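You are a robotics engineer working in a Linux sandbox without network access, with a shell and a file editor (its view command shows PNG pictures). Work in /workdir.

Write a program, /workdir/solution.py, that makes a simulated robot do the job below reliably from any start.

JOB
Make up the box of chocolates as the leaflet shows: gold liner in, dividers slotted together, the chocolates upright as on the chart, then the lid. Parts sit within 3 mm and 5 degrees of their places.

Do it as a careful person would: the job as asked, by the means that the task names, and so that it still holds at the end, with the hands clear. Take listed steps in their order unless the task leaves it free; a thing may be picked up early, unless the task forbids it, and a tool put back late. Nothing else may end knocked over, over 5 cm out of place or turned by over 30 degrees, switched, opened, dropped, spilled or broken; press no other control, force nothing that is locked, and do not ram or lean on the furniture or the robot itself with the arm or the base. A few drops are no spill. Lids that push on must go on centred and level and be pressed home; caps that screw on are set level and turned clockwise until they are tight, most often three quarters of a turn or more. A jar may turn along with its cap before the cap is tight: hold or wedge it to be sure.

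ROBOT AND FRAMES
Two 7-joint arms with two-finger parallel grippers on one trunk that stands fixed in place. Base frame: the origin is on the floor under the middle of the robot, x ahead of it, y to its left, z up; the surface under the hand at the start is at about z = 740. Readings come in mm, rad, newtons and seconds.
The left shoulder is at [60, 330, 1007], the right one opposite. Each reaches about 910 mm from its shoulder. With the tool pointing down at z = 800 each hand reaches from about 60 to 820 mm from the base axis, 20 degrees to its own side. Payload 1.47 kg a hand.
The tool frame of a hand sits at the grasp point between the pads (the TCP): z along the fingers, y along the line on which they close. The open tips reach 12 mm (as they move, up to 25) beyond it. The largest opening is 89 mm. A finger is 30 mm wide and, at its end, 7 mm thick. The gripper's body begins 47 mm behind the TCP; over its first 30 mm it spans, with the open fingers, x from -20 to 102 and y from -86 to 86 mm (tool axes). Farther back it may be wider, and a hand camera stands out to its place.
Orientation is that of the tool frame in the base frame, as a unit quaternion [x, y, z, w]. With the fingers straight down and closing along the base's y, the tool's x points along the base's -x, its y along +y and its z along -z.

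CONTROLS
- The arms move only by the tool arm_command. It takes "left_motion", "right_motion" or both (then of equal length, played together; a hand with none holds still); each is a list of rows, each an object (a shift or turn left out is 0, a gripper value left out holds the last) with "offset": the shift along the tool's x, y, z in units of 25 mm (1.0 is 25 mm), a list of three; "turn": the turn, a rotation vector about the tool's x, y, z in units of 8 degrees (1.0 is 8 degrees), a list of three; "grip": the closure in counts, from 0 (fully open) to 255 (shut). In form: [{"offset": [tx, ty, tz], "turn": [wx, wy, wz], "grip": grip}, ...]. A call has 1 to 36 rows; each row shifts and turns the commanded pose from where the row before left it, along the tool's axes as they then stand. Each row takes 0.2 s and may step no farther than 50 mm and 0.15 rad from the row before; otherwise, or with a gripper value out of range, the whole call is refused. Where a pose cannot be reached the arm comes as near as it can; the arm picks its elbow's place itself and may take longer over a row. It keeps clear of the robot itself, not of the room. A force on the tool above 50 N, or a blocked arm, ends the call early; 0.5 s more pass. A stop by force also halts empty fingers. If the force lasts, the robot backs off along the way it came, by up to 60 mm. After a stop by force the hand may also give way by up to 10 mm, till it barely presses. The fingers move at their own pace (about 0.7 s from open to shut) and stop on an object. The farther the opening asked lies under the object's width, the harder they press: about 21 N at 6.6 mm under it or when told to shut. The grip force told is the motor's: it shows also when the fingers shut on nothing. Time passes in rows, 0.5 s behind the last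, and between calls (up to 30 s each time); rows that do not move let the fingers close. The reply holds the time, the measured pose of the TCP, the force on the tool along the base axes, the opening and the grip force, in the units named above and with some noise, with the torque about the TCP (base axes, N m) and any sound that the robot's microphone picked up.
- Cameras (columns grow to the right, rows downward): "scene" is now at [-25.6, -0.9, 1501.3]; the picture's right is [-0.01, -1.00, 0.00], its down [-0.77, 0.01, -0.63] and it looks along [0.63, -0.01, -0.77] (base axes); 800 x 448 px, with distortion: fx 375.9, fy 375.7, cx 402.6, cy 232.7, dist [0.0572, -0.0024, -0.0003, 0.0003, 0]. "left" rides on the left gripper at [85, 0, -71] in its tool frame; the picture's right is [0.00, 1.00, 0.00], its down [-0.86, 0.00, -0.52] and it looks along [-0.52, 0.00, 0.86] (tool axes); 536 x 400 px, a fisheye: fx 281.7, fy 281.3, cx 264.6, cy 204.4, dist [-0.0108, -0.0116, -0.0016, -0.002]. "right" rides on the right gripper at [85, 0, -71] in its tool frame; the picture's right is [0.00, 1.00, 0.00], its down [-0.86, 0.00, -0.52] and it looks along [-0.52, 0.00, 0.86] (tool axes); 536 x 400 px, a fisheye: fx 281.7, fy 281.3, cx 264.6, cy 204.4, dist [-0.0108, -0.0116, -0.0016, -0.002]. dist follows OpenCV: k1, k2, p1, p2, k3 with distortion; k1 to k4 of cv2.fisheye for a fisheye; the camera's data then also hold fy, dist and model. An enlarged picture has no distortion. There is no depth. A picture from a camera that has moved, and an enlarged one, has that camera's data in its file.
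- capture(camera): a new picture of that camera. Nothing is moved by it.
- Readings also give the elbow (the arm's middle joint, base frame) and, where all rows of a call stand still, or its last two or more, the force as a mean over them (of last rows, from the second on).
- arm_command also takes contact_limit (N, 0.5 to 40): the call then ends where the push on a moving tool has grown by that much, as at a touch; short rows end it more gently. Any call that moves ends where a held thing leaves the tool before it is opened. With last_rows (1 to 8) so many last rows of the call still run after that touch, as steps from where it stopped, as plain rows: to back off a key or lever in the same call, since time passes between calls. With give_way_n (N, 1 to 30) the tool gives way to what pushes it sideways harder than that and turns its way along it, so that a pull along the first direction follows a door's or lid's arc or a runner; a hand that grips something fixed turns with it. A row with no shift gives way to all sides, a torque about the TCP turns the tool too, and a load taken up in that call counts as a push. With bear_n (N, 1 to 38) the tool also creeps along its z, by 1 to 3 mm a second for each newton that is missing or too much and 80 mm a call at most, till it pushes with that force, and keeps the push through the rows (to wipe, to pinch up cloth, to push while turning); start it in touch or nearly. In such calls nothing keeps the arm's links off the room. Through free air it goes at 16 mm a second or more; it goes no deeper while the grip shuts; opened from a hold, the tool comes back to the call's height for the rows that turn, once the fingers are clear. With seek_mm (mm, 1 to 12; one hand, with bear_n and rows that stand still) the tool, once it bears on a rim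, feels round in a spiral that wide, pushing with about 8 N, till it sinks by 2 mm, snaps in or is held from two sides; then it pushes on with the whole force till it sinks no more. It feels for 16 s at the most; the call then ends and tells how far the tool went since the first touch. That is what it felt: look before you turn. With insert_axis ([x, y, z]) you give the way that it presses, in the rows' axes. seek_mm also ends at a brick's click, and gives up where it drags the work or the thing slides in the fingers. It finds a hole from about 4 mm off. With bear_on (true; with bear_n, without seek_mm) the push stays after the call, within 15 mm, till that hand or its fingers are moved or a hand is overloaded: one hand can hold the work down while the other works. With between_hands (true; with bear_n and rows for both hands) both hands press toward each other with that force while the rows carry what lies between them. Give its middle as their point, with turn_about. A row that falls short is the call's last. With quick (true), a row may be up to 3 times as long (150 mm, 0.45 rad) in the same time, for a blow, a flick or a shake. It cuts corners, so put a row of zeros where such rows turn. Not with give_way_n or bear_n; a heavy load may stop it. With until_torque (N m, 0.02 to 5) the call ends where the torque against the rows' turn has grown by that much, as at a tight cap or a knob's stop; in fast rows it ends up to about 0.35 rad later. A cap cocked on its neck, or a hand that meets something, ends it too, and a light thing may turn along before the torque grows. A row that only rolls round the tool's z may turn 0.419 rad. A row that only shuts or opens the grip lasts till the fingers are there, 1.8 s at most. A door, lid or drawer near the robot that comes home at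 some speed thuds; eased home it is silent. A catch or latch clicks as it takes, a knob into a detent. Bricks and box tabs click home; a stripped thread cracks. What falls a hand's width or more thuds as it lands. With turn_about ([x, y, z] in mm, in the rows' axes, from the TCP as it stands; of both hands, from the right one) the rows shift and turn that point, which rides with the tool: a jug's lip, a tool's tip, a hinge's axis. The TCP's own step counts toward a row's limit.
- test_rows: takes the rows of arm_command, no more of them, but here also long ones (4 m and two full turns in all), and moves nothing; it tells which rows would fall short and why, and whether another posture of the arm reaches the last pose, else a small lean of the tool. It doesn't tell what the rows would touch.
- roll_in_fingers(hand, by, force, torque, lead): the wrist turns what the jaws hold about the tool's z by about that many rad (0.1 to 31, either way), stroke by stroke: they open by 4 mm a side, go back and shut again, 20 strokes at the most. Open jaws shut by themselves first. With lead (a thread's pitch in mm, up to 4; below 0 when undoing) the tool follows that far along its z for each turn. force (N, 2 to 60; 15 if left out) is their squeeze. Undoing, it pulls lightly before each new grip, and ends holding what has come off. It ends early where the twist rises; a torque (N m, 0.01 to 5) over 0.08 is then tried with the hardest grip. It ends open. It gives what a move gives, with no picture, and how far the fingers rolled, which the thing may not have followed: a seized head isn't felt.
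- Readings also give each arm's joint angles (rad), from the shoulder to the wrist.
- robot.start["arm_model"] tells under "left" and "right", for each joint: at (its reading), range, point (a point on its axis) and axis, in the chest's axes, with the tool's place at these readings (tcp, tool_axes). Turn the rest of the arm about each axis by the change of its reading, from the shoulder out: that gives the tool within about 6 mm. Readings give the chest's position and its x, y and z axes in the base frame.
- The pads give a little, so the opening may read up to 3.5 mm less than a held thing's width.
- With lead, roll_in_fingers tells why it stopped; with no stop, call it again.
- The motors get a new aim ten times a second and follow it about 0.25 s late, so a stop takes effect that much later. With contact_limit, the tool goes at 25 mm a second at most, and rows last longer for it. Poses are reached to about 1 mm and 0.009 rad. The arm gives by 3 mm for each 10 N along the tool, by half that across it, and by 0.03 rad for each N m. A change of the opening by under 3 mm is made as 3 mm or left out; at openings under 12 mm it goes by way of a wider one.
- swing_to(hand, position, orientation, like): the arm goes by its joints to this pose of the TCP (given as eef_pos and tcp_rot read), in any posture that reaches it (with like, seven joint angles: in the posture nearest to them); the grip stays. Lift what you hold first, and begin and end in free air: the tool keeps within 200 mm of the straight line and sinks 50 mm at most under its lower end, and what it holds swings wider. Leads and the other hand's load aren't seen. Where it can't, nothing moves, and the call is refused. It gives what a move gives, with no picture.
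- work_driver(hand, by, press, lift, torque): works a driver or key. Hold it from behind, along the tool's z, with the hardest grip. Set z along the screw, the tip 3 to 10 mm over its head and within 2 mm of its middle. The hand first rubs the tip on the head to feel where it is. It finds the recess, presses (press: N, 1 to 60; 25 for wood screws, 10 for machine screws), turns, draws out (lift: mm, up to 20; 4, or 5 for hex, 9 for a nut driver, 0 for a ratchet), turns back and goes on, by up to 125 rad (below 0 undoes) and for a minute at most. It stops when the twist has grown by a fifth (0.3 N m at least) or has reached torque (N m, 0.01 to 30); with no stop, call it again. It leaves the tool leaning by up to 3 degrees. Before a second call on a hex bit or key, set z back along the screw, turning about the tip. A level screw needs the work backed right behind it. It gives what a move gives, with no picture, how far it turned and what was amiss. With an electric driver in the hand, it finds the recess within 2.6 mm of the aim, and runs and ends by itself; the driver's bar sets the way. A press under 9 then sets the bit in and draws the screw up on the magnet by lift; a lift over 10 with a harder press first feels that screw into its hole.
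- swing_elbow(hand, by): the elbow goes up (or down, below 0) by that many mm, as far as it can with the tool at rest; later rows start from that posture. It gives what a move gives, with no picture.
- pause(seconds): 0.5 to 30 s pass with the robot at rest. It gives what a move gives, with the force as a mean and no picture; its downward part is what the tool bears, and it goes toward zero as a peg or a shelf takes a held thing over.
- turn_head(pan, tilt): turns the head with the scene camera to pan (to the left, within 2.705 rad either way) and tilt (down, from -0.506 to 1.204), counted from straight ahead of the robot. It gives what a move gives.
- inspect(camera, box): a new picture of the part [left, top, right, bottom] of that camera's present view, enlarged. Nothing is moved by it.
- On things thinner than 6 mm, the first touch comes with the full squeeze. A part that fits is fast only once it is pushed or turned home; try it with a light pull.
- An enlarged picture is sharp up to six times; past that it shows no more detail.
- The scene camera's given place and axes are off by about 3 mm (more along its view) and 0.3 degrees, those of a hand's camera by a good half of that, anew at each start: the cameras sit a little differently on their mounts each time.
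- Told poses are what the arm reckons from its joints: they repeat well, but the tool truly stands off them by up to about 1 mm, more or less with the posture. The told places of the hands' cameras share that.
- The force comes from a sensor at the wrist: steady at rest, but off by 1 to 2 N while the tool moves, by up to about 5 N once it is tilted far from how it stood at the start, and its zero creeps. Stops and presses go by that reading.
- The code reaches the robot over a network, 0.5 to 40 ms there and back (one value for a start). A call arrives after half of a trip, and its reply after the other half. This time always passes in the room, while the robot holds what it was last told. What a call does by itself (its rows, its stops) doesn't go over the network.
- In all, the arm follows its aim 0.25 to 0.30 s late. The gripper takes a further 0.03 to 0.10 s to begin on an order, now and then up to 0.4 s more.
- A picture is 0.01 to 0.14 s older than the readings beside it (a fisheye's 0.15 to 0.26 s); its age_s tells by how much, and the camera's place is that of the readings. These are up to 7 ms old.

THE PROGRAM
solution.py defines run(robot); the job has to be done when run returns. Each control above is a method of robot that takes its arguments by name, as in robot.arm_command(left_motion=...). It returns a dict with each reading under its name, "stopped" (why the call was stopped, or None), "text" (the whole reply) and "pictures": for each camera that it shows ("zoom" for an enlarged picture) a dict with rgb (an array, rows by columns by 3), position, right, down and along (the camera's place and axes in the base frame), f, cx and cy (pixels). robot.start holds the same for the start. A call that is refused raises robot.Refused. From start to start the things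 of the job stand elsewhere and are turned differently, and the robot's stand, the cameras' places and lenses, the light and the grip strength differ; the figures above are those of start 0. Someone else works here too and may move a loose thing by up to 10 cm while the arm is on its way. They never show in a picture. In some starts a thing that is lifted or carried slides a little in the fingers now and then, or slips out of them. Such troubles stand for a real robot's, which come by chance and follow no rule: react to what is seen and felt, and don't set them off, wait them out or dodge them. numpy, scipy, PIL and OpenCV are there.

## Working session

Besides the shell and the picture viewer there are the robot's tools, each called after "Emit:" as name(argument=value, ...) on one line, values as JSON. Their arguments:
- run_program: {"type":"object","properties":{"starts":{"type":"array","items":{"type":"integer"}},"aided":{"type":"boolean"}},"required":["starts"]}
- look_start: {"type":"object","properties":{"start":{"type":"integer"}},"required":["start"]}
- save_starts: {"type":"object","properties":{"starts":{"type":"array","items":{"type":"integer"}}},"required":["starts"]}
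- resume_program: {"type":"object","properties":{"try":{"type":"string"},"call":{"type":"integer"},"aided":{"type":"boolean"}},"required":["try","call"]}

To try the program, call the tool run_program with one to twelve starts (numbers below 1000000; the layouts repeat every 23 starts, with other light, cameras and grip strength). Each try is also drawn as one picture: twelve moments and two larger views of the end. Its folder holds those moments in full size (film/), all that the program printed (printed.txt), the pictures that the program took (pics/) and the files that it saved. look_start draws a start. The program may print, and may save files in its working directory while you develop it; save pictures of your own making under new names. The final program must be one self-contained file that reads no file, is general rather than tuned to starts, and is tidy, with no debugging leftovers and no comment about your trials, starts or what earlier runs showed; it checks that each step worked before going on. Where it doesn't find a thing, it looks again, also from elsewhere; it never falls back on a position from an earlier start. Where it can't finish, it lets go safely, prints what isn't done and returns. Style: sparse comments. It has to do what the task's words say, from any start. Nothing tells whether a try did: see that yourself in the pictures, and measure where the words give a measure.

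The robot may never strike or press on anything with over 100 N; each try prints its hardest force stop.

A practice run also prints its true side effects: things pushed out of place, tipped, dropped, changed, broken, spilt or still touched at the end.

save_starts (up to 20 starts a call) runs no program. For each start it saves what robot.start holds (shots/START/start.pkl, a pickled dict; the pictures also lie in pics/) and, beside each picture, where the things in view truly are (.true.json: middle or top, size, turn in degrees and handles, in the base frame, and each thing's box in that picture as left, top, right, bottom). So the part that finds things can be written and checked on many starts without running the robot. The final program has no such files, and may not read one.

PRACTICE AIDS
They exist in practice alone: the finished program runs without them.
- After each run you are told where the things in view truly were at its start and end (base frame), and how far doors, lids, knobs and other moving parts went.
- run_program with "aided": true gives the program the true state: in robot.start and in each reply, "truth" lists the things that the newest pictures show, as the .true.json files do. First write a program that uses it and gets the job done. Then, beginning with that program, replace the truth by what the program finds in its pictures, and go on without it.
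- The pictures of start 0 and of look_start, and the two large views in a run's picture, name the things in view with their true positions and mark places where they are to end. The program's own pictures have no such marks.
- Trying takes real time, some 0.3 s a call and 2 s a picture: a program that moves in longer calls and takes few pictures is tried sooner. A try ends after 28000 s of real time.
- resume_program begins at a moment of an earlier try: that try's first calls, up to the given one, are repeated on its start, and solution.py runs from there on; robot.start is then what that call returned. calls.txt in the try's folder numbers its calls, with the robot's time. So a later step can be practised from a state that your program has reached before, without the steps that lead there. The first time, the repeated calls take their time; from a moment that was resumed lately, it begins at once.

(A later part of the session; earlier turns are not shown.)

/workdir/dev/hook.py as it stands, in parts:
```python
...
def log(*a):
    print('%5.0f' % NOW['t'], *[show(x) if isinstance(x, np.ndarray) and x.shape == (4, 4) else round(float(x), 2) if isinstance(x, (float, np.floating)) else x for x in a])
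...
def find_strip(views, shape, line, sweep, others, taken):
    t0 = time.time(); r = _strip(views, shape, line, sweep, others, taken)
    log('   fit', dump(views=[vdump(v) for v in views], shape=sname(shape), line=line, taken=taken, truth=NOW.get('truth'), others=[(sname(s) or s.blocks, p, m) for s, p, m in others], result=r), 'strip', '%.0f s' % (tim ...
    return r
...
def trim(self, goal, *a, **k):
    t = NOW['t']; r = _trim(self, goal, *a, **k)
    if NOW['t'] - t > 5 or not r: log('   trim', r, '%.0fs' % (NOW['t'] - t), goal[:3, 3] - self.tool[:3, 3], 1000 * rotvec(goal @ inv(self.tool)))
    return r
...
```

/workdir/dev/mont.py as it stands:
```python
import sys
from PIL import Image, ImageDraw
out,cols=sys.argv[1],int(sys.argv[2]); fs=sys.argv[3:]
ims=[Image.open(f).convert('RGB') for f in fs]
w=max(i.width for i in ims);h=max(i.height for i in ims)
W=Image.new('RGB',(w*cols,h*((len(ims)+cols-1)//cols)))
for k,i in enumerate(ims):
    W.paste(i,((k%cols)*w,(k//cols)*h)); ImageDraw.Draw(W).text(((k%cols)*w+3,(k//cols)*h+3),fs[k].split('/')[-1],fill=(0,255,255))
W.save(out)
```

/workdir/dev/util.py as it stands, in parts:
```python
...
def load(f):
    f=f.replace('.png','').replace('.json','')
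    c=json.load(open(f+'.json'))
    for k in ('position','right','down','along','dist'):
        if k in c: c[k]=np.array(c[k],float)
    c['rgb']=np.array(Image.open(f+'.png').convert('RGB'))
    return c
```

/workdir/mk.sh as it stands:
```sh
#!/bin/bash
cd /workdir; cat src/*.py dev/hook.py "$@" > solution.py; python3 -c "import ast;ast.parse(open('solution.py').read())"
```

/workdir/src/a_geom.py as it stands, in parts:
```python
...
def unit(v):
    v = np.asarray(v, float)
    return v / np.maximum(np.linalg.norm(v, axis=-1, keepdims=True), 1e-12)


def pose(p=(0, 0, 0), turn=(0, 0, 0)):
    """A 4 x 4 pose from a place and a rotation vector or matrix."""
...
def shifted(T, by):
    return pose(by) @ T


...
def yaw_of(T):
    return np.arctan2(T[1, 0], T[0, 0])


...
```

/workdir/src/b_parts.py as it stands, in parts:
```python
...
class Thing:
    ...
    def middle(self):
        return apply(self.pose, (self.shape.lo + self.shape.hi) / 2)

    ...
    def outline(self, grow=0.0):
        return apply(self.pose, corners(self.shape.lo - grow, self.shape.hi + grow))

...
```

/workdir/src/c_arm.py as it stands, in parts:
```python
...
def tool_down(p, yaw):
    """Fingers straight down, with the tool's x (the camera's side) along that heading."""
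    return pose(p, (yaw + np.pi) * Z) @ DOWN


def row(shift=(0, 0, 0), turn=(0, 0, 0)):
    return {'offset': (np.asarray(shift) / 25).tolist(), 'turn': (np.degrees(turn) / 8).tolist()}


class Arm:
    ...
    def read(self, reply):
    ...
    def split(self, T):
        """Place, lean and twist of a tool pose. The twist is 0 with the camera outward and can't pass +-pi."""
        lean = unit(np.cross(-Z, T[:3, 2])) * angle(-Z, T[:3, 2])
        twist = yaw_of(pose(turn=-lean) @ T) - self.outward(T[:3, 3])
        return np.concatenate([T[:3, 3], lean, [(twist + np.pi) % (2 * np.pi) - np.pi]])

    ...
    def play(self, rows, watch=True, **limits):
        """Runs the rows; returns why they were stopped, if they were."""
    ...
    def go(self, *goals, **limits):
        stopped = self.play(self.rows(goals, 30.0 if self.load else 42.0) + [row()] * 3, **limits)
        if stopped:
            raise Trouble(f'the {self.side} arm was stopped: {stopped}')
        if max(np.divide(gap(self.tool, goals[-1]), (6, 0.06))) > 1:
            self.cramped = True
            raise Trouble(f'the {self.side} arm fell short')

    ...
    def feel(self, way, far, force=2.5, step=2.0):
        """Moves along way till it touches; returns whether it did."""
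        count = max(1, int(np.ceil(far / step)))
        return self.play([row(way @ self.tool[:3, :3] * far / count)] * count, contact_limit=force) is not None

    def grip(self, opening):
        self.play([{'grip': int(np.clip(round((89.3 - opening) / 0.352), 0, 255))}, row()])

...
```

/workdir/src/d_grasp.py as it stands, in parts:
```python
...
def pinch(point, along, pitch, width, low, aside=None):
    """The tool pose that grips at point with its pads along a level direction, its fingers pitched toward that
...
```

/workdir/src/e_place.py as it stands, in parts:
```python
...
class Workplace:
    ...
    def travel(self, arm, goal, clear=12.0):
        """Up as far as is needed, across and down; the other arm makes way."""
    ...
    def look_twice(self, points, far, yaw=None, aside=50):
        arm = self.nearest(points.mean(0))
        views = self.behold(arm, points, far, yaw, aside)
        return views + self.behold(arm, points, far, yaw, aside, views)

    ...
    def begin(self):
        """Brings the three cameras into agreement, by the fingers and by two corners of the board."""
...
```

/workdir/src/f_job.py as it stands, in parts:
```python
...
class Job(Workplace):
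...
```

Emit:
run_program(starts=[141,144,145,146])

```text
start 141: the program ran to its end; ended at 541 s after 306 calls; force stops 0; side effects: none; picture: runs/042_start141/film.png
truly, at the start (base frame, mm): red box bottom middle [585.0, -70.0, 754.0], turned -90.0 degrees; gold liner middle [737.0, 180.0, 758.0], turned -90.0 degrees; long divider middle [620.0, -330.0, 762.0], turned -90.0 degrees; long divider middle [650.0, -330.0, 762.0], turned -90.0 degrees; short divider middle [530.0, -330.0, 762.0], turned -90.0 degrees; short divider middle [560.0, -330.0, 762.0], turned -90.0 degrees; short divider middle [590.0, -330.0, 762.0], turned -90.0 degrees; raspberry chocolate middle [423.0, 11.0, 753.0], turned 136.0 degrees; white chocolate middle [381.0, 217.0, 750.0], turned -146.0 degrees; green tea chocolate middle [513.0, 155.0, 758.0], turned -133.0 degrees; dark chocolate middle [560.0, 325.0, 758.0], turned -90.0 degrees; gold foil chocolate middle [390.0, 21.0, 750.0], turned -47.0 degrees; strawberry chocolate middle [569.0, 177.0, 758.0], turned -4.0 degrees; strawberry chocolate middle [631.0, 293.0, 758.0], turned -100.0 degrees; gold foil chocolate middle [737.0, -116.0, 760.0], turned -93.0 degrees; dark chocolate middle [691.0, 332.0, 758.0], turned 69.0 degrees
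truly, at the end (base frame, mm): red box bottom middle [585.0, -70.0, 754.0], turned -90.0 degrees; gold liner middle [737.0, 180.0, 758.0], turned -90.0 degrees; long divider middle [619.0, -330.0, 762.0], turned -90.0 degrees; long divider middle [418.0, -261.0, 741.0], turned 86.0 degrees; short divider middle [529.0, -330.0, 762.0], turned -90.0 degrees; short divider middle [559.0, -330.0, 762.0], turned -90.0 degrees; short divider middle [589.0, -330.0, 762.0], turned -90.0 degrees; raspberry chocolate middle [423.0, 11.0, 753.0], turned 136.0 degrees; white chocolate middle [381.0, 217.0, 750.0], turned -146.0 degrees; green tea chocolate middle [513.0, 155.0, 758.0], turned -133.0 degrees; dark chocolate middle [560.0, 325.0, 758.0], turned -90.0 degrees; gold foil chocolate middle [390.0, 21.0, 750.0], turned -47.0 degrees; strawberry chocolate middle [569.0, 177.0, 758.0], turned -4.0 degrees; strawberry chocolate middle [631.0, 293.0, 758.0], turned -100.0 degrees; gold foil chocolate middle [737.0, -116.0, 760.0], turned -93.0 degrees; dark chocolate middle [691.0, 332.0, 758.0], turned 69.0 degrees

start 144: the program ran to its end; ended at 481 s after 293 calls; force stops 0; side effects: none; picture: runs/042_start144/film.png
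truly, at the start (base frame, mm): red box bottom middle [590.0, -1.0, 754.0], turned -13.0 degrees; gold liner middle [787.0, 280.0, 758.0], turned -90.0 degrees; long divider middle [670.0, -230.0, 762.0], turned -90.0 degrees; long divider middle [700.0, -230.0, 762.0], turned -90.0 degrees; short divider middle [580.0, -230.0, 762.0], turned -90.0 degrees; short divider middle [610.0, -230.0, 762.0], turned -90.0 degrees; short divider middle [640.0, -230.0, 762.0], turned -90.0 degrees; raspberry chocolate middle [649.0, 266.0, 758.0], turned -11.0 degrees; white chocolate middle [571.0, 345.0, 758.0], turned -140.0 degrees; green tea chocolate middle [432.0, 100.0, 750.0], turned 65.0 degrees; dark chocolate middle [566.0, 457.0, 758.0], turned 3.0 degrees; gold foil chocolate middle [580.0, 155.0, 758.0], turned -15.0 degrees; strawberry chocolate middle [658.0, 372.0, 758.0], turned 57.0 degrees; strawberry chocolate middle [559.0, 292.0, 758.0], turned -164.0 degrees; gold foil chocolate middle [795.0, 120.0, 760.0], turned 79.0 degrees; dark chocolate middle [753.0, 442.0, 758.0], turned -27.0 degrees
truly, at the end (base frame, mm): red box bottom middle [590.0, -1.0, 754.0], turned -13.0 degrees; gold liner middle [787.0, 280.0, 758.0], turned -90.0 degrees; long divider middle [670.0, -230.0, 762.0], turned -90.0 degrees; long divider middle [700.0, -230.0, 762.0], turned -90.0 degrees; short divider middle [466.0, -263.0, 741.0], turned 86.0 degrees; short divider middle [610.0, -230.0, 762.0], turned -90.0 degrees; short divider middle [640.0, -230.0, 762.0], turned -90.0 degrees; raspberry chocolate middle [649.0, 266.0, 758.0], turned -11.0 degrees; white chocolate middle [571.0, 345.0, 758.0], turned -140.0 degrees; green tea chocolate middle [432.0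, 100.0, 750.0], turned 65.0 degrees; dark chocolate middle [566.0, 457.0, 758.0], turned 3.0 degrees; gold foil chocolate middle [580.0, 155.0, 758.0], turned -15.0 degrees; strawberry chocolate middle [658.0, 372.0, 758.0], turned 56.0 degrees; strawberry chocolate middle [559.0, 292.0, 758.0], turned -164.0 degrees; gold foil chocolate middle [795.0, 120.0, 760.0], turned 79.0 degrees; dark chocolate middle [753.0, 442.0, 758.0], turned -27.0 degrees

start 145: the program ran to its end; ended at 499 s after 292 calls; force stops 0; side effects: none; picture: runs/042_start145/film.png
truly, at the start (base frame, mm): red box bottom middle [635.0, -20.0, 754.0], turned -90.0 degrees; gold liner middle [787.0, 230.0, 758.0], turned -90.0 degrees; long divider middle [670.0, -280.0, 762.0], turned -90.0 degrees; long divider middle [700.0, -280.0, 762.0], turned -90.0 degrees; short divider middle [580.0, -280.0, 762.0], turned -90.0 degrees; short divider middle [610.0, -280.0, 762.0], turned -90.0 degrees; short divider middle [640.0, -280.0, 762.0], turned -90.0 degrees; raspberry chocolate middle [592.0, 192.0, 758.0], turned -58.0 degrees; white chocolate middle [666.0, 286.0, 758.0], turned 162.0 degrees; green tea chocolate middle [538.0, 147.0, 758.0], turned 71.0 degrees; dark chocolate middle [620.0, 389.0, 758.0], turned -17.0 degrees; gold foil chocolate middle [491.0, -4.0, 750.0], turned -7.0 degrees; strawberry chocolate middle [675.0, 349.0, 758.0], turned 132.0 degrees; strawberry chocolate middle [552.0, 357.0, 758.0], turned -2.0 degrees; gold foil chocolate middle [769.0, -100.0, 760.0], turned 143.0 degrees; dark chocolate middle [727.0, 349.0, 758.0], turned 120.0 degrees
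truly, at the end (base frame, mm): red box bottom middle [635.0, -20.0, 754.0], turned -90.0 degrees; gold liner middle [787.0, 230.0, 758.0], turned -90.0 degrees; long divider middle [670.0, -280.0, 762.0], turned -90.0 degrees; long divider middle [473.0, -259.0, 741.0], turned 88.0 degrees; short divider middle [580.0, -280.0, 762.0], turned -90.0 degrees; short divider middle [610.0, -280.0, 762.0], turned -90.0 degrees; short divider middle [640.0, -280.0, 762.0], turned -90.0 degrees; raspberry chocolate middle [592.0, 192.0, 758.0], turned -58.0 degrees; white chocolate middle [666.0, 286.0, 758.0], turned 162.0 degrees; green tea chocolate middle [538.0, 147.0, 758.0], turned 71.0 degrees; dark chocolate middle [620.0, 389.0, 758.0], turned -17.0 degrees; gold foil chocolate middle [491.0, -4.0, 750.0], turned -7.0 degrees; strawberry chocolate middle [675.0, 349.0, 758.0], turned 132.0 degrees; strawberry chocolate middle [552.0, 357.0, 758.0], turned -2.0 degrees; gold foil chocolate middle [769.0, -100.0, 760.0], turned 143.0 degrees; dark chocolate middle [727.0, 349.0, 758.0], turned 120.0 degrees

start 146: the program ran to its end; ended at 58 s after 37 calls; force stops 0; side effects: cb short is still touched; picture: runs/042_start146/film.png
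truly, at the start (base frame, mm): red box bottom middle [685.0, 30.0, 754.0], turned -90.0 degrees; gold liner middle [837.0, 280.0, 758.0], turned -90.0 degrees; long divider middle [720.0, -230.0, 762.0], turned -90.0 degrees; long divider middle [750.0, -230.0, 762.0], turned -90.0 degrees; short divider middle [630.0, -230.0, 762.0], turned -90.0 degrees; short divider middle [660.0, -230.0, 762.0], turned -90.0 degrees; short divider middle [690.0, -230.0, 762.0], turned -90.0 degrees; raspberry chocolate middle [726.0, 257.0, 758.0], turned -132.0 degrees; white chocolate middle [566.0, 289.0, 755.0], turned -33.0 degrees; green tea chocolate middle [502.0, 21.0, 750.0], turned 24.0 degrees; dark chocolate middle [660.0, 425.0, 758.0], turned -90.0 degrees; gold foil chocolate middle [620.0, 157.0, 758.0], turned 119.0 degrees; strawberry chocolate middle [733.0, 329.0, 758.0], turned -8.0 degrees; strawberry chocolate middle [716.0, 378.0, 758.0], turned 10.0 degrees; gold foil chocolate middle [834.0, 10.0, 760.0], turned -105.0 degrees; dark chocolate middle [779.0, 447.0, 758.0], turned -67.0 degrees
truly, at the end (base frame, mm): red box bottom middle [685.0, 30.0, 754.0], turned -90.0 degrees; gold liner middle [837.0, 280.0, 758.0], turned -90.0 degrees; long divider middle [720.0, -230.0, 762.0], turned -90.0 degrees; long divider middle [750.0, -230.0, 762.0], turned -90.0 degrees; short divider middle [634.0, -7.0, 790.0], turned -87.0 degrees; short divider middle [660.0, -230.0, 762.0], turned -90.0 degrees; short divider middle [690.0, -230.0, 762.0], turned -90.0 degrees; raspberry chocolate middle [726.0, 257.0, 758.0], turned -132.0 degrees; white chocolate middle [566.0, 289.0, 755.0], turned -33.0 degrees; green tea chocolate middle [502.0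, 21.0, 750.0], turned 24.0 degrees; dark chocolate middle [660.0, 425.0, 758.0], turned -90.0 degrees; gold foil chocolate middle [620.0, 157.0, 758.0], turned 119.0 degrees; strawberry chocolate middle [733.0, 329.0, 758.0], turned -8.0 degrees; strawberry chocolate middle [716.0, 378.0, 758.0], turned 10.0 degrees; gold foil chocolate middle [834.0, 10.0, 760.0], turned -105.0 degrees; dark chocolate middle [779.0, 447.0, 758.0], turned -67.0 degrees
```

```bash
cd /workdir/runs && for v in now up.5 up1 bear2 bear9 ask16 pitch nobear narrow slow; do printf "%-7s" $v; grep -h "RESULT $v " 042*/log.txt | awk '{printf " [%s %s|%s %s]",$5,$6,$8,$9}'; echo; done; grep -h " at " 042_start144/log.txt | head -5;  grep -h " at " 042*/log.txt | awk '{print $NF}' | sort -n | head -5 | tr '\n' ' '; tail -4 042_start146/log.txt | cut -c1-200
```

```text
now     [-1.8 -1.6|18.1 18.1] [-1.4 -1.0|18.1 18.1] [-1.3 -1.0|17.9 17.9] [-0.6 -0.3|17.9 17.9] [-1.0 -0.7|17.9 17.9] [-2.0 -1.7|17.9 17.9]
up.5    [-2.2 -1.8|18.1 18.1] [-1.5 -1.2|18.1 18.1] [-1.2 -0.6|16.8 17.1] [-1.5 -1.3|17.9 17.9] [-1.4 -1.1|17.9 17.9] [-1.8 -0.5|0.0 0.0]
up1     [-1.6 -0.5|17.6 17.6] [-1.4 -0.6|17.6 17.6] [-1.8 -1.0|16.8 0.0] [-0.7 0.3|16.8 16.8] [-1.6 -0.5|17.6 17.6] [-1.1 -0.1|17.1 17.1]
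bear2   [-1.8 -1.5|18.1 18.1] [-0.8 -0.6|18.1 0.0] [-1.0 -0.7|17.9 17.9] [-1.5 -1.1|17.9 17.9] [-1.4 -1.1|17.9 17.9] [-1.3 -1.0|17.9 17.9]
bear9   [-2.1 -1.8|18.1 18.1] [-1.7 -1.8|18.1 18.1] [-0.6 -0.4|17.9 17.9] [-1.2 -1.0|17.9 17.9] [-1.9 -1.5|17.9 17.9] [-1.6 -1.3|17.9 17.9]
ask16   [-1.6 -1.4|18.1 18.1] [-1.2 -0.9|18.1 18.1] [-1.2 -0.8|17.9 17.6] [-1.7 -1.4|17.9 17.9] [-1.1 -0.8|17.9 17.9] [-1.5 -1.2|17.6 17.6]
pitch   [-1.2 -0.9|18.1 18.1] [-1.4 -1.2|18.1 18.1] [-1.3 -0.9|17.9 17.9] [-1.6 -1.2|17.9 17.9] [-1.5 -1.2|17.9 17.9] [-1.4 -1.2|17.9 17.9]
nobear  [-2.5 -2.2|18.1 18.1] [-1.7 -1.4|18.1 18.1] [-1.7 -1.4|17.9 17.9] [-1.5 -1.1|17.9 17.9] [-1.6 -1.3|17.9 17.9] [-1.4 -1.1|17.9 17.9]
narrow  [-1.9 -1.7|18.1 18.1] [-1.2 -1.2|18.1 18.1] [-1.1 -1.0|17.9 17.9] [-0.9 -0.9|17.9 17.9] [-1.5 -1.5|17.9 17.9] [-1.0 -0.6|17.9 17.9]
slow    [-1.5 -1.2|18.1 18.1] [-1.1 -0.9|18.1 18.1] [-1.6 -1.0|17.9 17.9] [-1.1 -0.6|17.9 17.9] [-1.5 -1.2|17.9 17.9] [-1.7 -1.4|17.9 17.9]
   71 at [ 464.24 -253.63  741.95] [89.82 90.54] 0.97
   90 at [ 464.11 -253.75  741.79] [89.95 90.2 ] 0.92
  110 at [ 463.97 -253.55  741.71] [89.87 89.9 ] 0.99
  133 at [ 464.15 -253.99  741.29] [89.63 89.98] 0.97
  153 at [ 464.2  -254.25  741.66] [89.85 90.51] 0.96
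0.88 0.9 0.91 0.91 0.92   File "solution.py", line 1035, in go
    raise Trouble(f'the {self.side} arm fell short')
<run_path>.Trouble: the right arm fell short
   58 end, real 43 s
```

```bash
cd /workdir/dev && cat > sh.sh <<'E'
#!/bin/bash
# sh.sh RUN t0 t1 : compact log
awk -v a=$2 -v b=$3 '$1+0>=a && $1+0<=b' /workdir/runs/$1*/log.txt | grep -v "${4:-NOTHING}" | grep -v 'fit #[0-9]* \(see_base\|confirm\|strip\)\|trim\|elbow\|lowered\|look_round\|fit_divider' | sed 's/stopped in row \([0-9]*\) ([a-z]* hand): the force on the tool changed by as much as was asked; the commanded[^[]*/touch \1 /; s/stopped in row [0-9]* ([a-z]* hand)://; s/; the commanded[^[]*/ /; s/, None//g; s/\.0\([],]\)/\1/g; s/  */ /g' | cut -c1-140
E
chmod +x sh.sh; ./sh.sh 041_start141 500 700; ./sh.sh 041_start145 440 565 "  seek"
```

```text
 500 picked left w 2.0 N 23.9 split [ 0.14 -0. 0. -0.94] stretch 602 turn 0.0
 500 lay_down
 506 stop left the held thing left the tool [ 385.6 -152.6 766. ] F [-0.2 -0.8 -0.5] w 0.0
 506 TROUBLE the long divider slipped in the fingers
 533 seek [423.48 -97.75 760.02] 102.04 0.6 -> [ 427.43 -101.13 741.87] [93.1 90.37] 1.0
 533 TRUE [([427, -101, 741]), ([642, -296, 769])]
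 548 fit #34 locate LONG [-0.18 -0.3 -0.05] [ 0.3 -0. -0.01] q 0.85
 552 fit #35 locate LONG [0.11 0.3 0.11] [-0.22 0. 0.03] q 0.98
 559 stop right touch 16 [ 431.5 -168.5 764.7] F [-0.6 0.3 0.3] w 30.8
 562 TROUBLE the long divider is not in the fingers
 586 seek [ 619.6 -330.32 753.01] -90.07 0.6 -> [ 642.62 -337.49 769.54] [-89.8 0.14] 0.75
 606 seek [ 415.43 -100.52 740. ] 92.0 0.6 -> [ 425.62 -101.82 741.85] [92.36 89.03] 0.96
 606 TRUE [([425, -102, 741]), ([642, -296, 769])]
 621 fit #38 locate LONG [ 0.32 -0.01 -0.04] [-0.02 -0.04 -0.05] q 0.83
 626 fit #39 locate LONG [ 0.06 0.19 -0.12] [-0.02 -0.16 0.11] q 0.94
 632 stop right touch 16 [423.4 -51. 764.9] F [-0.4 0.7 -0.2] w 30.0
 636 TROUBLE the long divider is not in the fingers
 665 seek [435.26 -97.74 760.14] 102.29 0.65 -> [ 439.86 -100.83 742.75] [94.46 92.24] 0.99
 665 TRUE [([440, -101, 741]), ([642, -296, 769])]
 682 fit #41 locate LONG [ 0.25 -0.46 -0.11] [ 0.77 -0.05 -0.17] q 0.87
 687 fit #42 locate LONG [-0.11 0.29 -0.04] [-0.4 -0.04 0.26] q 1.0
 693 stop right touch 16 [ 443.6 -134.6 765.2] F [-0.6 0.9 0. ] w 30.0
 697 TROUBLE the long divider is not in the fingers
 450 TRUE [([559, 6, 749])]
 469 fit #34 locate SHORT [ 0.28 0.58 -0.15] [ 0.33 0.02 -0.03] q 1.0
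 473 fit #35 locate SHORT [ 0.02 -0.23 0.11] [-0.53 0.02 0.04] q 1.0
 480 stop left touch 16 [560.5 -45.5 773.4] F [-0.2 0.6 0.8] w 30.0
 483 TROUBLE the short divider is not in the fingers
 527 TRUE [([564, 6, 749])]
 548 fit #38 locate SHORT [0.2 0.73 0.03] [-0.17 0.02 0.07] q 1.0
 552 fit #39 locate SHORT [ 0.34 -0.34 0.14] [-0.73 0.02 0.1 ] q 1.0
 558 stop left touch 16 [562.8 43.7 773. ] F [0.1 0.4 0.6] w 30.0
 561 TROUBLE the short divider is not in the fingers
```

```bash
cd /workdir/runs && ls 041_start141 | head; awk '{for(i=1;i<=NF;i++) if($i ~ /^[0-9.]+$/ && $i>626 && $i<638 && i<6){print; break}}' 041_start141/calls.txt | cut -c1-220 | head -12; head -3 041_start141/calls.txt | cut -c1-200; grep -h stop 042_start141/log.txt | head -3 | cut -c1-200
```

```text
calls.txt
film
film.png
fits
log.txt
pics
printed.txt
solution.py
survey1.pkl
survey10.pkl
324 626.9 s arm_command
325 628.5 s arm_command
326 632.1 s arm_command
327 634.5 s arm_command
328 635.5 s arm_command
329 636.4 s arm_command
330 637.4 s arm_command
1 1.0 s arm_command
2 1.0 s inspect
3 1.0 s inspect
  126    stop right stopped in row 9 (right hand): the force on the tool changed by as much as was asked; the commanded pose now l [ 416.4 -206.4  764.9] F [-0.3  0.3  0.6] w 30.0
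  131    stop right stopped in row 5 (right hand): the force on the tool changed by as much as was asked; the commanded pose now l [ 416.7 -207.5  765.3] F [-0.3  0.2  0.6] w 18.1
  148    stop right stopped in row 9 (right hand): the force on the tool changed by as much as was asked; the commanded pose now l [ 417.3 -208.   764.8] F [0.  0.4 0.9] w 30.8
```

```bash
cd /workdir && cat > solution.py <<'E'
import sys
def run(robot):
    sys.stdout=open('log.txt','w',buffering=1)
    def s(tag,r): print(tag,r['time_s'],r['right_eef_pos'],r['right_tcp_rot'],r['right_contact_force'],r['right_gripper_width'],r['right_finger_force'],r.get('stopped'),[t['centre'] for t in (r.get('truth') or []) if 'long' in t['name']] if isinstance(r.get('truth'),list) else '')
    s('start',robot.start)
    z={'offset':[0,0,0]}
    def pic(): s('pic',robot.inspect(camera='right',box=[200,150,330,280]))
    s('bear',robot.arm_command(right_motion=[z]*4,bear_n=4)); pic()
    for g in (185,200,215,255):
        s(g,robot.arm_command(right_motion=[{'grip':g},z])); pic()
E
echo
```

```text
(no output)
```

Emit:
resume_program(try="041_start141", call=326, aided=true)

```text
start 141: the program crashed; ended at 634 s after 2 calls; force stops 0; side effects: none; picture: runs/043_start141/film.png
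truly, at the start (base frame, mm): red box bottom middle [585.0, -70.0, 754.0], turned -90.0 degrees; gold liner middle [737.0, 180.0, 758.0], turned -90.0 degrees; long divider middle [620.0, -330.0, 762.0], turned -90.0 degrees; long divider middle [650.0, -330.0, 762.0], turned -90.0 degrees; short divider middle [530.0, -330.0, 762.0], turned -90.0 degrees; short divider middle [560.0, -330.0, 762.0], turned -90.0 degrees; short divider middle [590.0, -330.0, 762.0], turned -90.0 degrees; raspberry chocolate middle [423.0, 11.0, 753.0], turned 136.0 degrees; white chocolate middle [381.0, 217.0, 750.0], turned -146.0 degrees; green tea chocolate middle [513.0, 155.0, 758.0], turned -133.0 degrees; dark chocolate middle [560.0, 325.0, 758.0], turned -90.0 degrees; gold foil chocolate middle [390.0, 21.0, 750.0], turned -47.0 degrees; strawberry chocolate middle [569.0, 177.0, 758.0], turned -4.0 degrees; strawberry chocolate middle [631.0, 293.0, 758.0], turned -100.0 degrees; gold foil chocolate middle [737.0, -116.0, 760.0], turned -93.0 degrees; dark chocolate middle [691.0, 332.0, 758.0], turned 69.0 degrees
truly, at the end (base frame, mm): red box bottom middle [567.0, 0.0, 754.0], turned -90.0 degrees; gold liner middle [567.0, 0.0, 761.0], turned -90.0 degrees; long divider middle [425.0, -102.0, 741.0], turned -88.0 degrees; long divider middle [642.0, -296.0, 769.0], turned -90.0 degrees; short divider middle [528.0, -330.0, 762.0], turned -90.0 degrees; short divider middle [558.0, -330.0, 762.0], turned -90.0 degrees; short divider middle [588.0, -330.0, 762.0], turned -90.0 degrees; raspberry chocolate middle [423.0, 11.0, 753.0], turned 136.0 degrees; white chocolate middle [381.0, 217.0, 750.0], turned -146.0 degrees; green tea chocolate middle [513.0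, 155.0, 758.0], turned -133.0 degrees; dark chocolate middle [560.0, 325.0, 758.0], turned -90.0 degrees; gold foil chocolate middle [390.0, 21.0, 750.0], turned -47.0 degrees; strawberry chocolate middle [569.0, 177.0, 758.0], turned -4.0 degrees; strawberry chocolate middle [631.0, 293.0, 758.0], turned -100.0 degrees; gold foil chocolate middle [737.0, -116.0, 760.0], turned -93.0 degrees; dark chocolate middle [691.0, 332.0, 758.0], turned 69.0 degrees
Traceback (most recent call last):
  File "solution.py", line 8, in run
    s('bear',robot.arm_command(right_motion=[z]*4,bear_n=4)); pic()
                                                              ~~~^^
  File "solution.py", line 7, in pic
    def pic(): s('pic',robot.inspect(camera='right',box=[200,150,330,280]))
               ~^^^^^^^^^^^^^^^^^^^^^^^^^^^^^^^^^^^^^^^^^^^^^^^^^^^^^^^^^^^
  File "solution.py", line 4, in s
    def s(tag,r): print(tag,r['time_s'],r['right_eef_pos'],r['right_tcp_rot'],r['right_contact_force'],r['right_gripper_width'],r['right_finger_force'],r.get('stopped'),[t['centre'] for t in (r.get('truth') or []) if 'long' in t['name']] if isinstance(r.get('truth'),list) else '')
                            ~^^^^^^^^^^
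KeyError: 'time_s'
```

```bash
cd /workdir && sed -i "s/def pic(): .*/def pic(): print([t['centre'] for t in (lambda t: t if isinstance(t,list) else t['things'])(robot.inspect(camera='right',box=[200,150,330,280])['truth']) if 'long' in t['name']])/" solution.py && cat runs/043_start141/log.txt
```

```text
start 632.1 [423.6, -51.3, 764.9] [0.693, 0.721, 0.001, -0.001] [-0.4, 0.7, -0.2] 30.0 0.1 stopped in row 16 (right hand): the force on the tool changed by as much as was asked; the commanded pose now lies on the row's line, as far along as the tool got [[425.0, -102.0, 741.0], [642.0, -296.0, 769.0]]
bear 633.5 [423.6, -51.3, 764.8] [0.693, 0.721, 0.0, 0.0] [-1.3, -0.2, 2.4] 30.0 0.0 None [[425.0, -102.0, 741.0], [642.0, -296.0, 769.0]]
```

Emit:
resume_program(try="041_start141", call=326, aided=true)

```text
start 141: the program ran to its end; ended at 643 s after 10 calls; force stops 0; side effects: cb long is still touched; picture: runs/044_start141/film.png
truly, at the start (base frame, mm): red box bottom middle [585.0, -70.0, 754.0], turned -90.0 degrees; gold liner middle [737.0, 180.0, 758.0], turned -90.0 degrees; long divider middle [620.0, -330.0, 762.0], turned -90.0 degrees; long divider middle [650.0, -330.0, 762.0], turned -90.0 degrees; short divider middle [530.0, -330.0, 762.0], turned -90.0 degrees; short divider middle [560.0, -330.0, 762.0], turned -90.0 degrees; short divider middle [590.0, -330.0, 762.0], turned -90.0 degrees; raspberry chocolate middle [423.0, 11.0, 753.0], turned 136.0 degrees; white chocolate middle [381.0, 217.0, 750.0], turned -146.0 degrees; green tea chocolate middle [513.0, 155.0, 758.0], turned -133.0 degrees; dark chocolate middle [560.0, 325.0, 758.0], turned -90.0 degrees; gold foil chocolate middle [390.0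, 21.0, 750.0], turned -47.0 degrees; strawberry chocolate middle [569.0, 177.0, 758.0], turned -4.0 degrees; strawberry chocolate middle [631.0, 293.0, 758.0], turned -100.0 degrees; gold foil chocolate middle [737.0, -116.0, 760.0], turned -93.0 degrees; dark chocolate middle [691.0, 332.0, 758.0], turned 69.0 degrees
truly, at the end (base frame, mm): red box bottom middle [567.0, 0.0, 754.0], turned -90.0 degrees; gold liner middle [567.0, 0.0, 761.0], turned -90.0 degrees; long divider middle [426.0, -102.0, 749.0], turned -88.0 degrees; long divider middle [642.0, -296.0, 769.0], turned -90.0 degrees; short divider middle [528.0, -330.0, 762.0], turned -90.0 degrees; short divider middle [558.0, -330.0, 762.0], turned -90.0 degrees; short divider middle [588.0, -330.0, 762.0], turned -90.0 degrees; raspberry chocolate middle [423.0, 11.0, 753.0], turned 136.0 degrees; white chocolate middle [381.0, 217.0, 750.0], turned -146.0 degrees; green tea chocolate middle [513.0, 155.0, 758.0], turned -133.0 degrees; dark chocolate middle [560.0, 325.0, 758.0], turned -90.0 degrees; gold foil chocolate middle [390.0, 21.0, 750.0], turned -47.0 degrees; strawberry chocolate middle [569.0, 177.0, 758.0], turned -4.0 degrees; strawberry chocolate middle [631.0, 293.0, 758.0], turned -100.0 degrees; gold foil chocolate middle [737.0, -116.0, 760.0], turned -93.0 degrees; dark chocolate middle [691.0, 332.0, 758.0], turned 69.0 degrees
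```

```bash
cd /workdir && cat runs/044_start141/log.txt; ls runs/044_start141/pics/*.png; cd dev; python3 mont.py m1.png 3 $(ls ../runs/044_start141/pics/*zoom*.png | tail -5 | sed -n '1p;3p;5p')
```

```text
start 632.1 [423.6, -51.3, 764.9] [0.693, 0.721, 0.001, -0.001] [-0.4, 0.7, -0.2] 30.0 0.1 stopped in row 16 (right hand): the force on the tool changed by as much as was asked; the commanded pose now lies on the row's line, as far along as the tool got [[425.0, -102.0, 741.0], [642.0, -296.0, 769.0]]
bear 633.5 [423.6, -51.3, 764.8] [0.693, 0.721, 0.0, 0.0] [-1.3, -0.2, 2.4] 30.0 0.0 None [[425.0, -102.0, 741.0], [642.0, -296.0, 769.0]]
[[425.0, -102.0, 741.0], [642.0, -296.0, 769.0]]
185 634.9 [424.4, -51.1, 765.1] [0.693, 0.721, 0.001, 0.0] [0.9, 0.3, 1.8] 23.9 0.1 None [[425.0, -102.0, 741.0], [642.0, -296.0, 769.0]]
[[425.0, -102.0, 741.0], [642.0, -296.0, 769.0]]
200 636.1 [422.9, -50.7, 765.3] [0.693, 0.721, 0.001, 0.0] [-1.6, 0.9, 4.8] 19.2 1.1 None [[429.0, -101.0, 748.0], [642.0, -296.0, 769.0]]
[[429.0, -101.0, 748.0], [642.0, -296.0, 769.0]]
215 637.3 [423.8, -50.9, 765.0] [0.692, 0.722, 0.001, -0.001] [-1.3, 0.9, 4.9] 14.0 0.0 None [[426.0, -102.0, 747.0], [642.0, -296.0, 769.0]]
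[[426.0, -102.0, 747.0], [642.0, -296.0, 769.0]]
255 643.0 [423.2, -51.4, 764.7] [0.692, 0.722, 0.0, 0.0] [-0.8, 0.3, 2.9] 2.0 8.9 None [[426.0, -102.0, 749.0], [642.0, -296.0, 769.0]]
[[426.0, -102.0, 749.0], [642.0, -296.0, 769.0]]
runs/044_start141/pics/373_zoom.png
runs/044_start141/pics/375_zoom.png
runs/044_start141/pics/377_zoom.png
runs/044_start141/pics/379_zoom.png
runs/044_start141/pics/381_zoom.png
```

```bash
cd /workdir/dev; python3 mont.py m1.png 3 ../runs/044_start141/pics/37[357]_zoom.png
```

```text
(no output)
```

View /workdir/dev/m1.png

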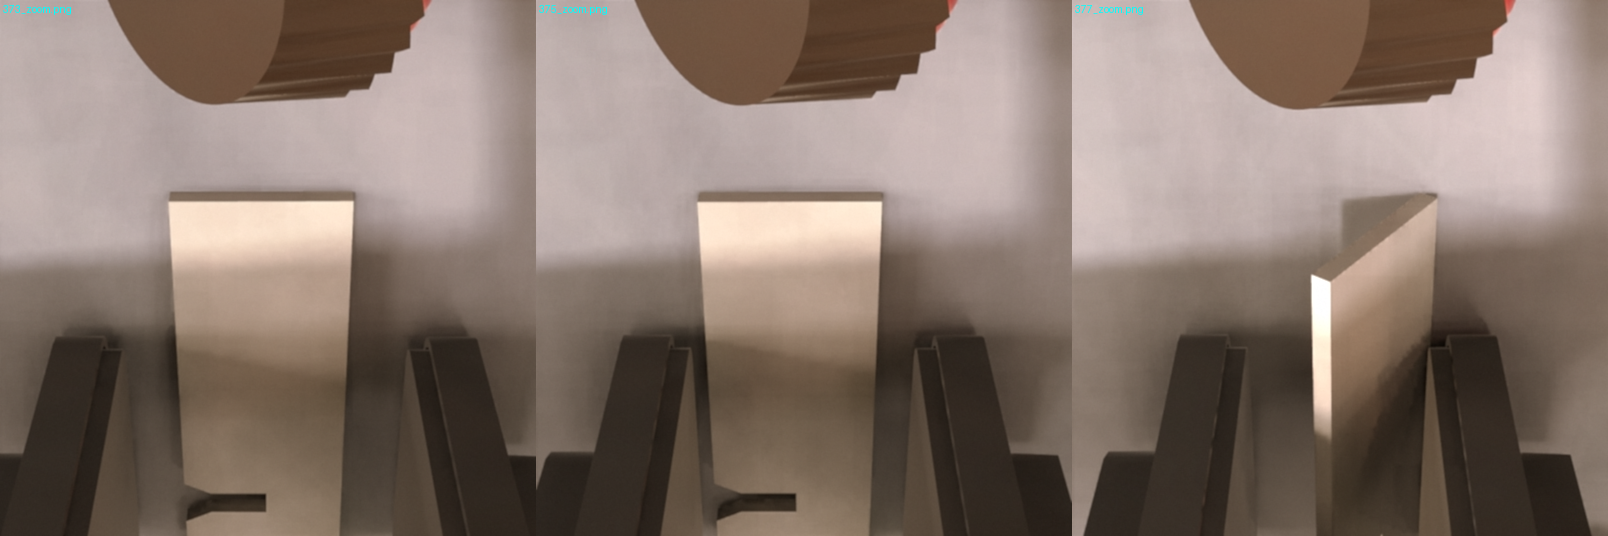

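```bash
cd /workdir/dev && cat > e23.py <<'E'

_run2 = run
def run(robot):
    class P:
        def __getattr__(s, k): return getattr(robot, k)
    p = P(); st = dict(pickle.load(open('/workdir/shots/3/start.pkl', 'rb')))
    st.update(robot.arm_command(right_motion=[row(-10 * Z)] * 12 + [row()] * 3, left_motion=[row()] * 15))
    st['pictures'] = {c: robot.capture(camera=c)['pictures'][c] for c in ('left', 'right', 'scene')}
    p.start = st
    _run2(p)
def work(self):
    self.begin()
    d = self.dividers[0]; arm = self.arms[1]; self.racked.remove(d)
    near = Thing(d.shape, pose([425, -102, 740], np.pi / 2 * Z)); d.pose = None
    def find():
        views = self.look_twice(near.outline(40), 110, yaw_of(near.pose), 60)
        T, q = find_strip(views, d.shape, near.pose, 0.5, [], [])
        d.pose = near.pose = T; log('at', d.middle, np.degrees([yaw_of(T), d.tilt]), 'top', T[:3, 2], q)
    V = ['now', 'x-30', 'x20', 'x0', 'up1', 'bear9', 'pitch', 'nobear', 'slow', 'now', 'x-45']
    for v in V + V:
        find()
        along = unit(d.pose[:3, 0] * [1, 1, 0]); along *= np.sign(along[1])
        if abs(d.pose[2, 2]) > .3:
            T = tool_down(d.middle + [-10 * np.sign(430 - d.middle[0]), 0, 29], -np.pi / 2); arm.grip(0); self.travel(arm, T); arm.go(shifted(T, [14 * np.sign(430 - d.middle[0]), 0, 0])); arm.go(shifted(arm.tool, 40 * Z)); find()
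        x = float(v[1:]) if v[0] == 'x' else 51
        G = min((pinch(d.middle + x * along, s * along, 0.25 * (v == 'pitch'), 18, 1) for s in (1, -1)), key=lambda T: abs(arm.split(T)[6]))
        arm.grip(30)
        self.travel(arm, shifted(G, 12 * Z), 0.0); arm.trim(shifted(G, 12 * Z), 0.7)
        arm.feel(-Z, 18, 2.5); z0 = arm.tool[2, 3] - G[2, 3]
        shut = {'grip': 255}
        if v in ('now', 'pitch') or v[0] == 'x': arm.play([row()] * 4 + [shut, row()], bear_n=4)
        if v == 'bear9': arm.play([row()] * 6 + [shut, row()], bear_n=9)
        if v == 'nobear': arm.grip(0)
        if v == 'up1': arm.play([row(-1.2 * Z), row(), shut, row()])
        if v == 'slow':
            for w in (24, 20, 15.5, 0): arm.grip(w)
        z1, w, F = arm.tool[2, 3] - G[2, 3], arm.opening, arm.force
        arm.play([row(-5 * Z)] * 2 + [row()] * 2); w2 = arm.opening
        log('RESULT %-7s z %.1f %.1f w %.1f %.1f N %.0f' % (v, z0, z1, w, w2, arm.squeeze), 'roll %.0f' % (1000 * arm.tool[2, 1]))
        if w2 > 1: arm.feel(-Z, 10, 2.5)
        arm.grip(30); arm.go(shifted(arm.tool, 40 * Z))
Job.work = work
E
cd .. && ./mk.sh dev/e23.py && echo ok
```

```text
ok
```

Emit:
resume_program(try="041_start141", call=326, aided=true)

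```text
start 141: the program ran to its end; ended at 718 s after 57 calls; force stops 1, the hardest at 50 N; side effects: cb green is still touched; picture: runs/045_start141/film.png
truly, at the start (base frame, mm): red box bottom middle [585.0, -70.0, 754.0], turned -90.0 degrees; gold liner middle [737.0, 180.0, 758.0], turned -90.0 degrees; long divider middle [620.0, -330.0, 762.0], turned -90.0 degrees; long divider middle [650.0, -330.0, 762.0], turned -90.0 degrees; short divider middle [530.0, -330.0, 762.0], turned -90.0 degrees; short divider middle [560.0, -330.0, 762.0], turned -90.0 degrees; short divider middle [590.0, -330.0, 762.0], turned -90.0 degrees; raspberry chocolate middle [423.0, 11.0, 753.0], turned 136.0 degrees; white chocolate middle [381.0, 217.0, 750.0], turned -146.0 degrees; green tea chocolate middle [513.0, 155.0, 758.0], turned -133.0 degrees; dark chocolate middle [560.0, 325.0, 758.0], turned -90.0 degrees; gold foil chocolate middle [390.0, 21.0, 750.0], turned -47.0 degrees; strawberry chocolate middle [569.0, 177.0, 758.0], turned -4.0 degrees; strawberry chocolate middle [631.0, 293.0, 758.0], turned -100.0 degrees; gold foil chocolate middle [737.0, -116.0, 760.0], turned -93.0 degrees; dark chocolate middle [691.0, 332.0, 758.0], turned 69.0 degrees
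truly, at the end (base frame, mm): red box bottom middle [567.0, 0.0, 754.0], turned -90.0 degrees; gold liner middle [567.0, 0.0, 761.0], turned -90.0 degrees; long divider middle [433.0, -101.0, 741.0], turned -85.0 degrees; long divider middle [642.0, -296.0, 769.0], turned -90.0 degrees; short divider middle [528.0, -330.0, 762.0], turned -90.0 degrees; short divider middle [558.0, -330.0, 762.0], turned -90.0 degrees; short divider middle [588.0, -330.0, 762.0], turned -90.0 degrees; raspberry chocolate middle [423.0, 11.0, 753.0], turned 136.0 degrees; white chocolate middle [381.0, 217.0, 750.0], turned -146.0 degrees; green tea chocolate middle [513.0, 155.0, 758.0], turned -133.0 degrees; dark chocolate middle [560.0, 325.0, 758.0], turned -90.0 degrees; gold foil chocolate middle [390.0, 21.0, 750.0], turned -47.0 degrees; strawberry chocolate middle [569.0, 177.0, 758.0], turned -4.0 degrees; strawberry chocolate middle [631.0, 293.0, 758.0], turned -100.0 degrees; gold foil chocolate middle [737.0, -116.0, 760.0], turned -93.0 degrees; dark chocolate middle [691.0, 332.0, 758.0], turned 69.0 degrees
```

```bash
cd /workdir && grep "RESULT\| at \|Error\|Trouble" runs/045_start141/log.txt | sed 's/  */ /g' | cut -c5-100 | paste - - | head -24
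```

```text
 at [ 425.57 -101.92 742.43] [92.32 89.79] top [-1. -0.04 0. ] 0.96	 RESULT now z -1.7 -0.5 w 0.0 0.0 N 23 roll 0
 at [ 431.47 -101.72 742.48] [94.7 90.82] top [-1. -0.08 -0.01] 0.97	 stop right stopped in row 6 (right hand): the force on the tool passed its limit at 50 N (the r
 RESULT x-30 z -2.0 -0.5 w 0.0 0.0 N 20 roll 0	 at [ 432.77 -101.36 741.89] [95.2 89.68] top [-1. -0.09 0.01] 0.95
se Trouble(f'the {self.side} arm fell short')	_path>.Trouble: the right arm fell short
```

```bash
cd /workdir && sed 's/  */ /g' runs/045_start141/log.txt | grep -v "^ *File\|^ [ ~^]*$" | cut -c1-260 | head -20
```

```text
 650 elbow right [-120.9 -457.9 1205.9] [-101.9 -373.8 1252.9] 1.1s 0.14 [-3.054, 0.738, 2.552, 2.459, -0.391, 1.346, 0.386]
 659 look_round 12 box None board [644.92 -69.85 739.97] [-0.01 -0. -0.04]
 674 fit #1 strip 3 s
 674 at [ 425.57 -101.92 742.43] [92.32 89.79] top [-1. -0.04 0. ] 0.96
 683 stop right stopped in row 8 (right hand): the force on the tool changed by as much as was asked; the commanded pose now l [423.9 -51.8 765.2] F [-0.5 0.5 -0.1] w 30.4
 686 stop right stopped in row 3 (right hand): the held thing left the tool; the commanded pose is now the measured one [422.8 -51.8 774.7] F [-0.4 0.6 -0.6] w 0.0
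 686 RESULT now z -1.7 -0.5 w 0.0 0.0 N 23 roll 0
 693 fit #2 strip 3 s
 693 at [ 431.47 -101.72 742.48] [94.7 90.82] top [-1. -0.08 -0.01] 0.97
 701 stop right stopped in row 9 (right hand): the force on the tool changed by as much as was asked; the commanded pose now l [ 434. -131.1 765. ] F [-0.6 0.8 0.1] w 30.0
 703 stop right stopped in row 6 (right hand): the force on the tool passed its limit at 50 N (the readings are from after the [ 434.7 -130.7 766.5] F [-0.7 0.5 0.1] w 0.0
 704 stop right stopped in row 3 (right hand): the held thing left the tool; the commanded pose is now the measured one [ 434.5 -130.6 776.5] F [-0.5 0.7 -0.8] w 0.0
 704 RESULT x-30 z -2.0 -0.5 w 0.0 0.0 N 20 roll 0
 711 fit #3 strip 4 s
 711 at [ 432.77 -101.36 741.89] [95.2 89.68] top [-1. -0.09 0.01] 0.95
Traceback (most recent call last):
```

View /workdir/runs/045_start141/film.png

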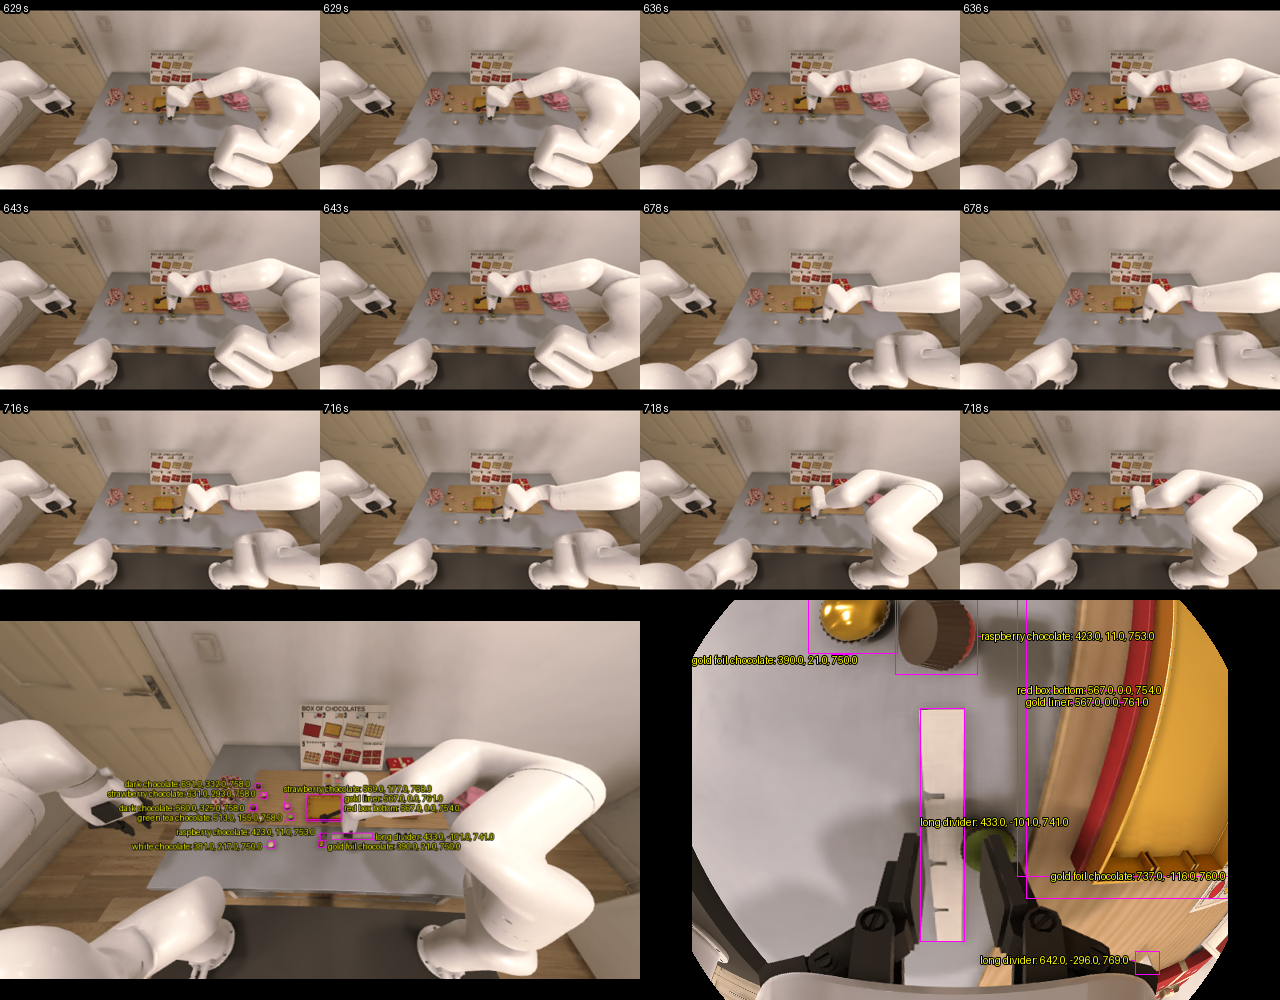

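```bash
cd /workdir/dev && python3 - <<'E'
s=open('e23.py').read()
i=s.index("    V = ["); j=s.index("        x = float(")
s=s[:i]+'''    def slide(to):
        find(); T = tool_down(d.middle + 38 * Z, -np.pi / 2); arm.grip(0); self.travel(arm, T); arm.feel(-Z, 19)
        shift = (to - d.middle) * [1, 1, 0]
        arm.play([row()] * 3 + [row(shift @ arm.tool[:3, :3] / 30)] * 30 + [row()], bear_n=4); arm.go(shifted(arm.tool, 30 * Z))
        near.pose = shifted(near.pose, shift)
    V = ['A', 'now', 'up1', 'pitch', 'A', 'nobear', 'flip', 'bear9', 'B', 'now', 'x45', 'flip', 'B', 'pitch', 'slow', 'up1', 'B', 'now', 'x20', 'x0']
    for v in V:
        if v in 'AB':
            slide(np.array([395, -125 if v == 'A' else -260, 0])); continue
        find()
        along = unit(d.pose[:3, 0] * [1, 1, 0]); along *= np.sign(along[1])
        if abs(d.pose[2, 2]) > .3:
            T = tool_down(d.middle + [12, 0, 29], -np.pi / 2); arm.grip(0); self.travel(arm, T); arm.go(shifted(T, [-12, 0, 0])); arm.go(shifted(arm.tool, 40 * Z)); find()
'''+s[j:]
s=s.replace("key=lambda T: abs(arm.split(T)[6]))","key=lambda T: abs(arm.split(T)[6]) * (-1 if v == 'flip' else 1))").replace("('now', 'pitch')","('now', 'pitch', 'flip')").replace("        if w2 > 1: arm.feel(-Z, 10, 2.5)\n","        if w2 > 1: arm.feel(-Z, 10, 2.5)\n        arm.play([row()])\n")
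open('e23.py','w').write(s)
E
cd .. && ./mk.sh dev/e23.py && echo ok
```

```text
ok
```

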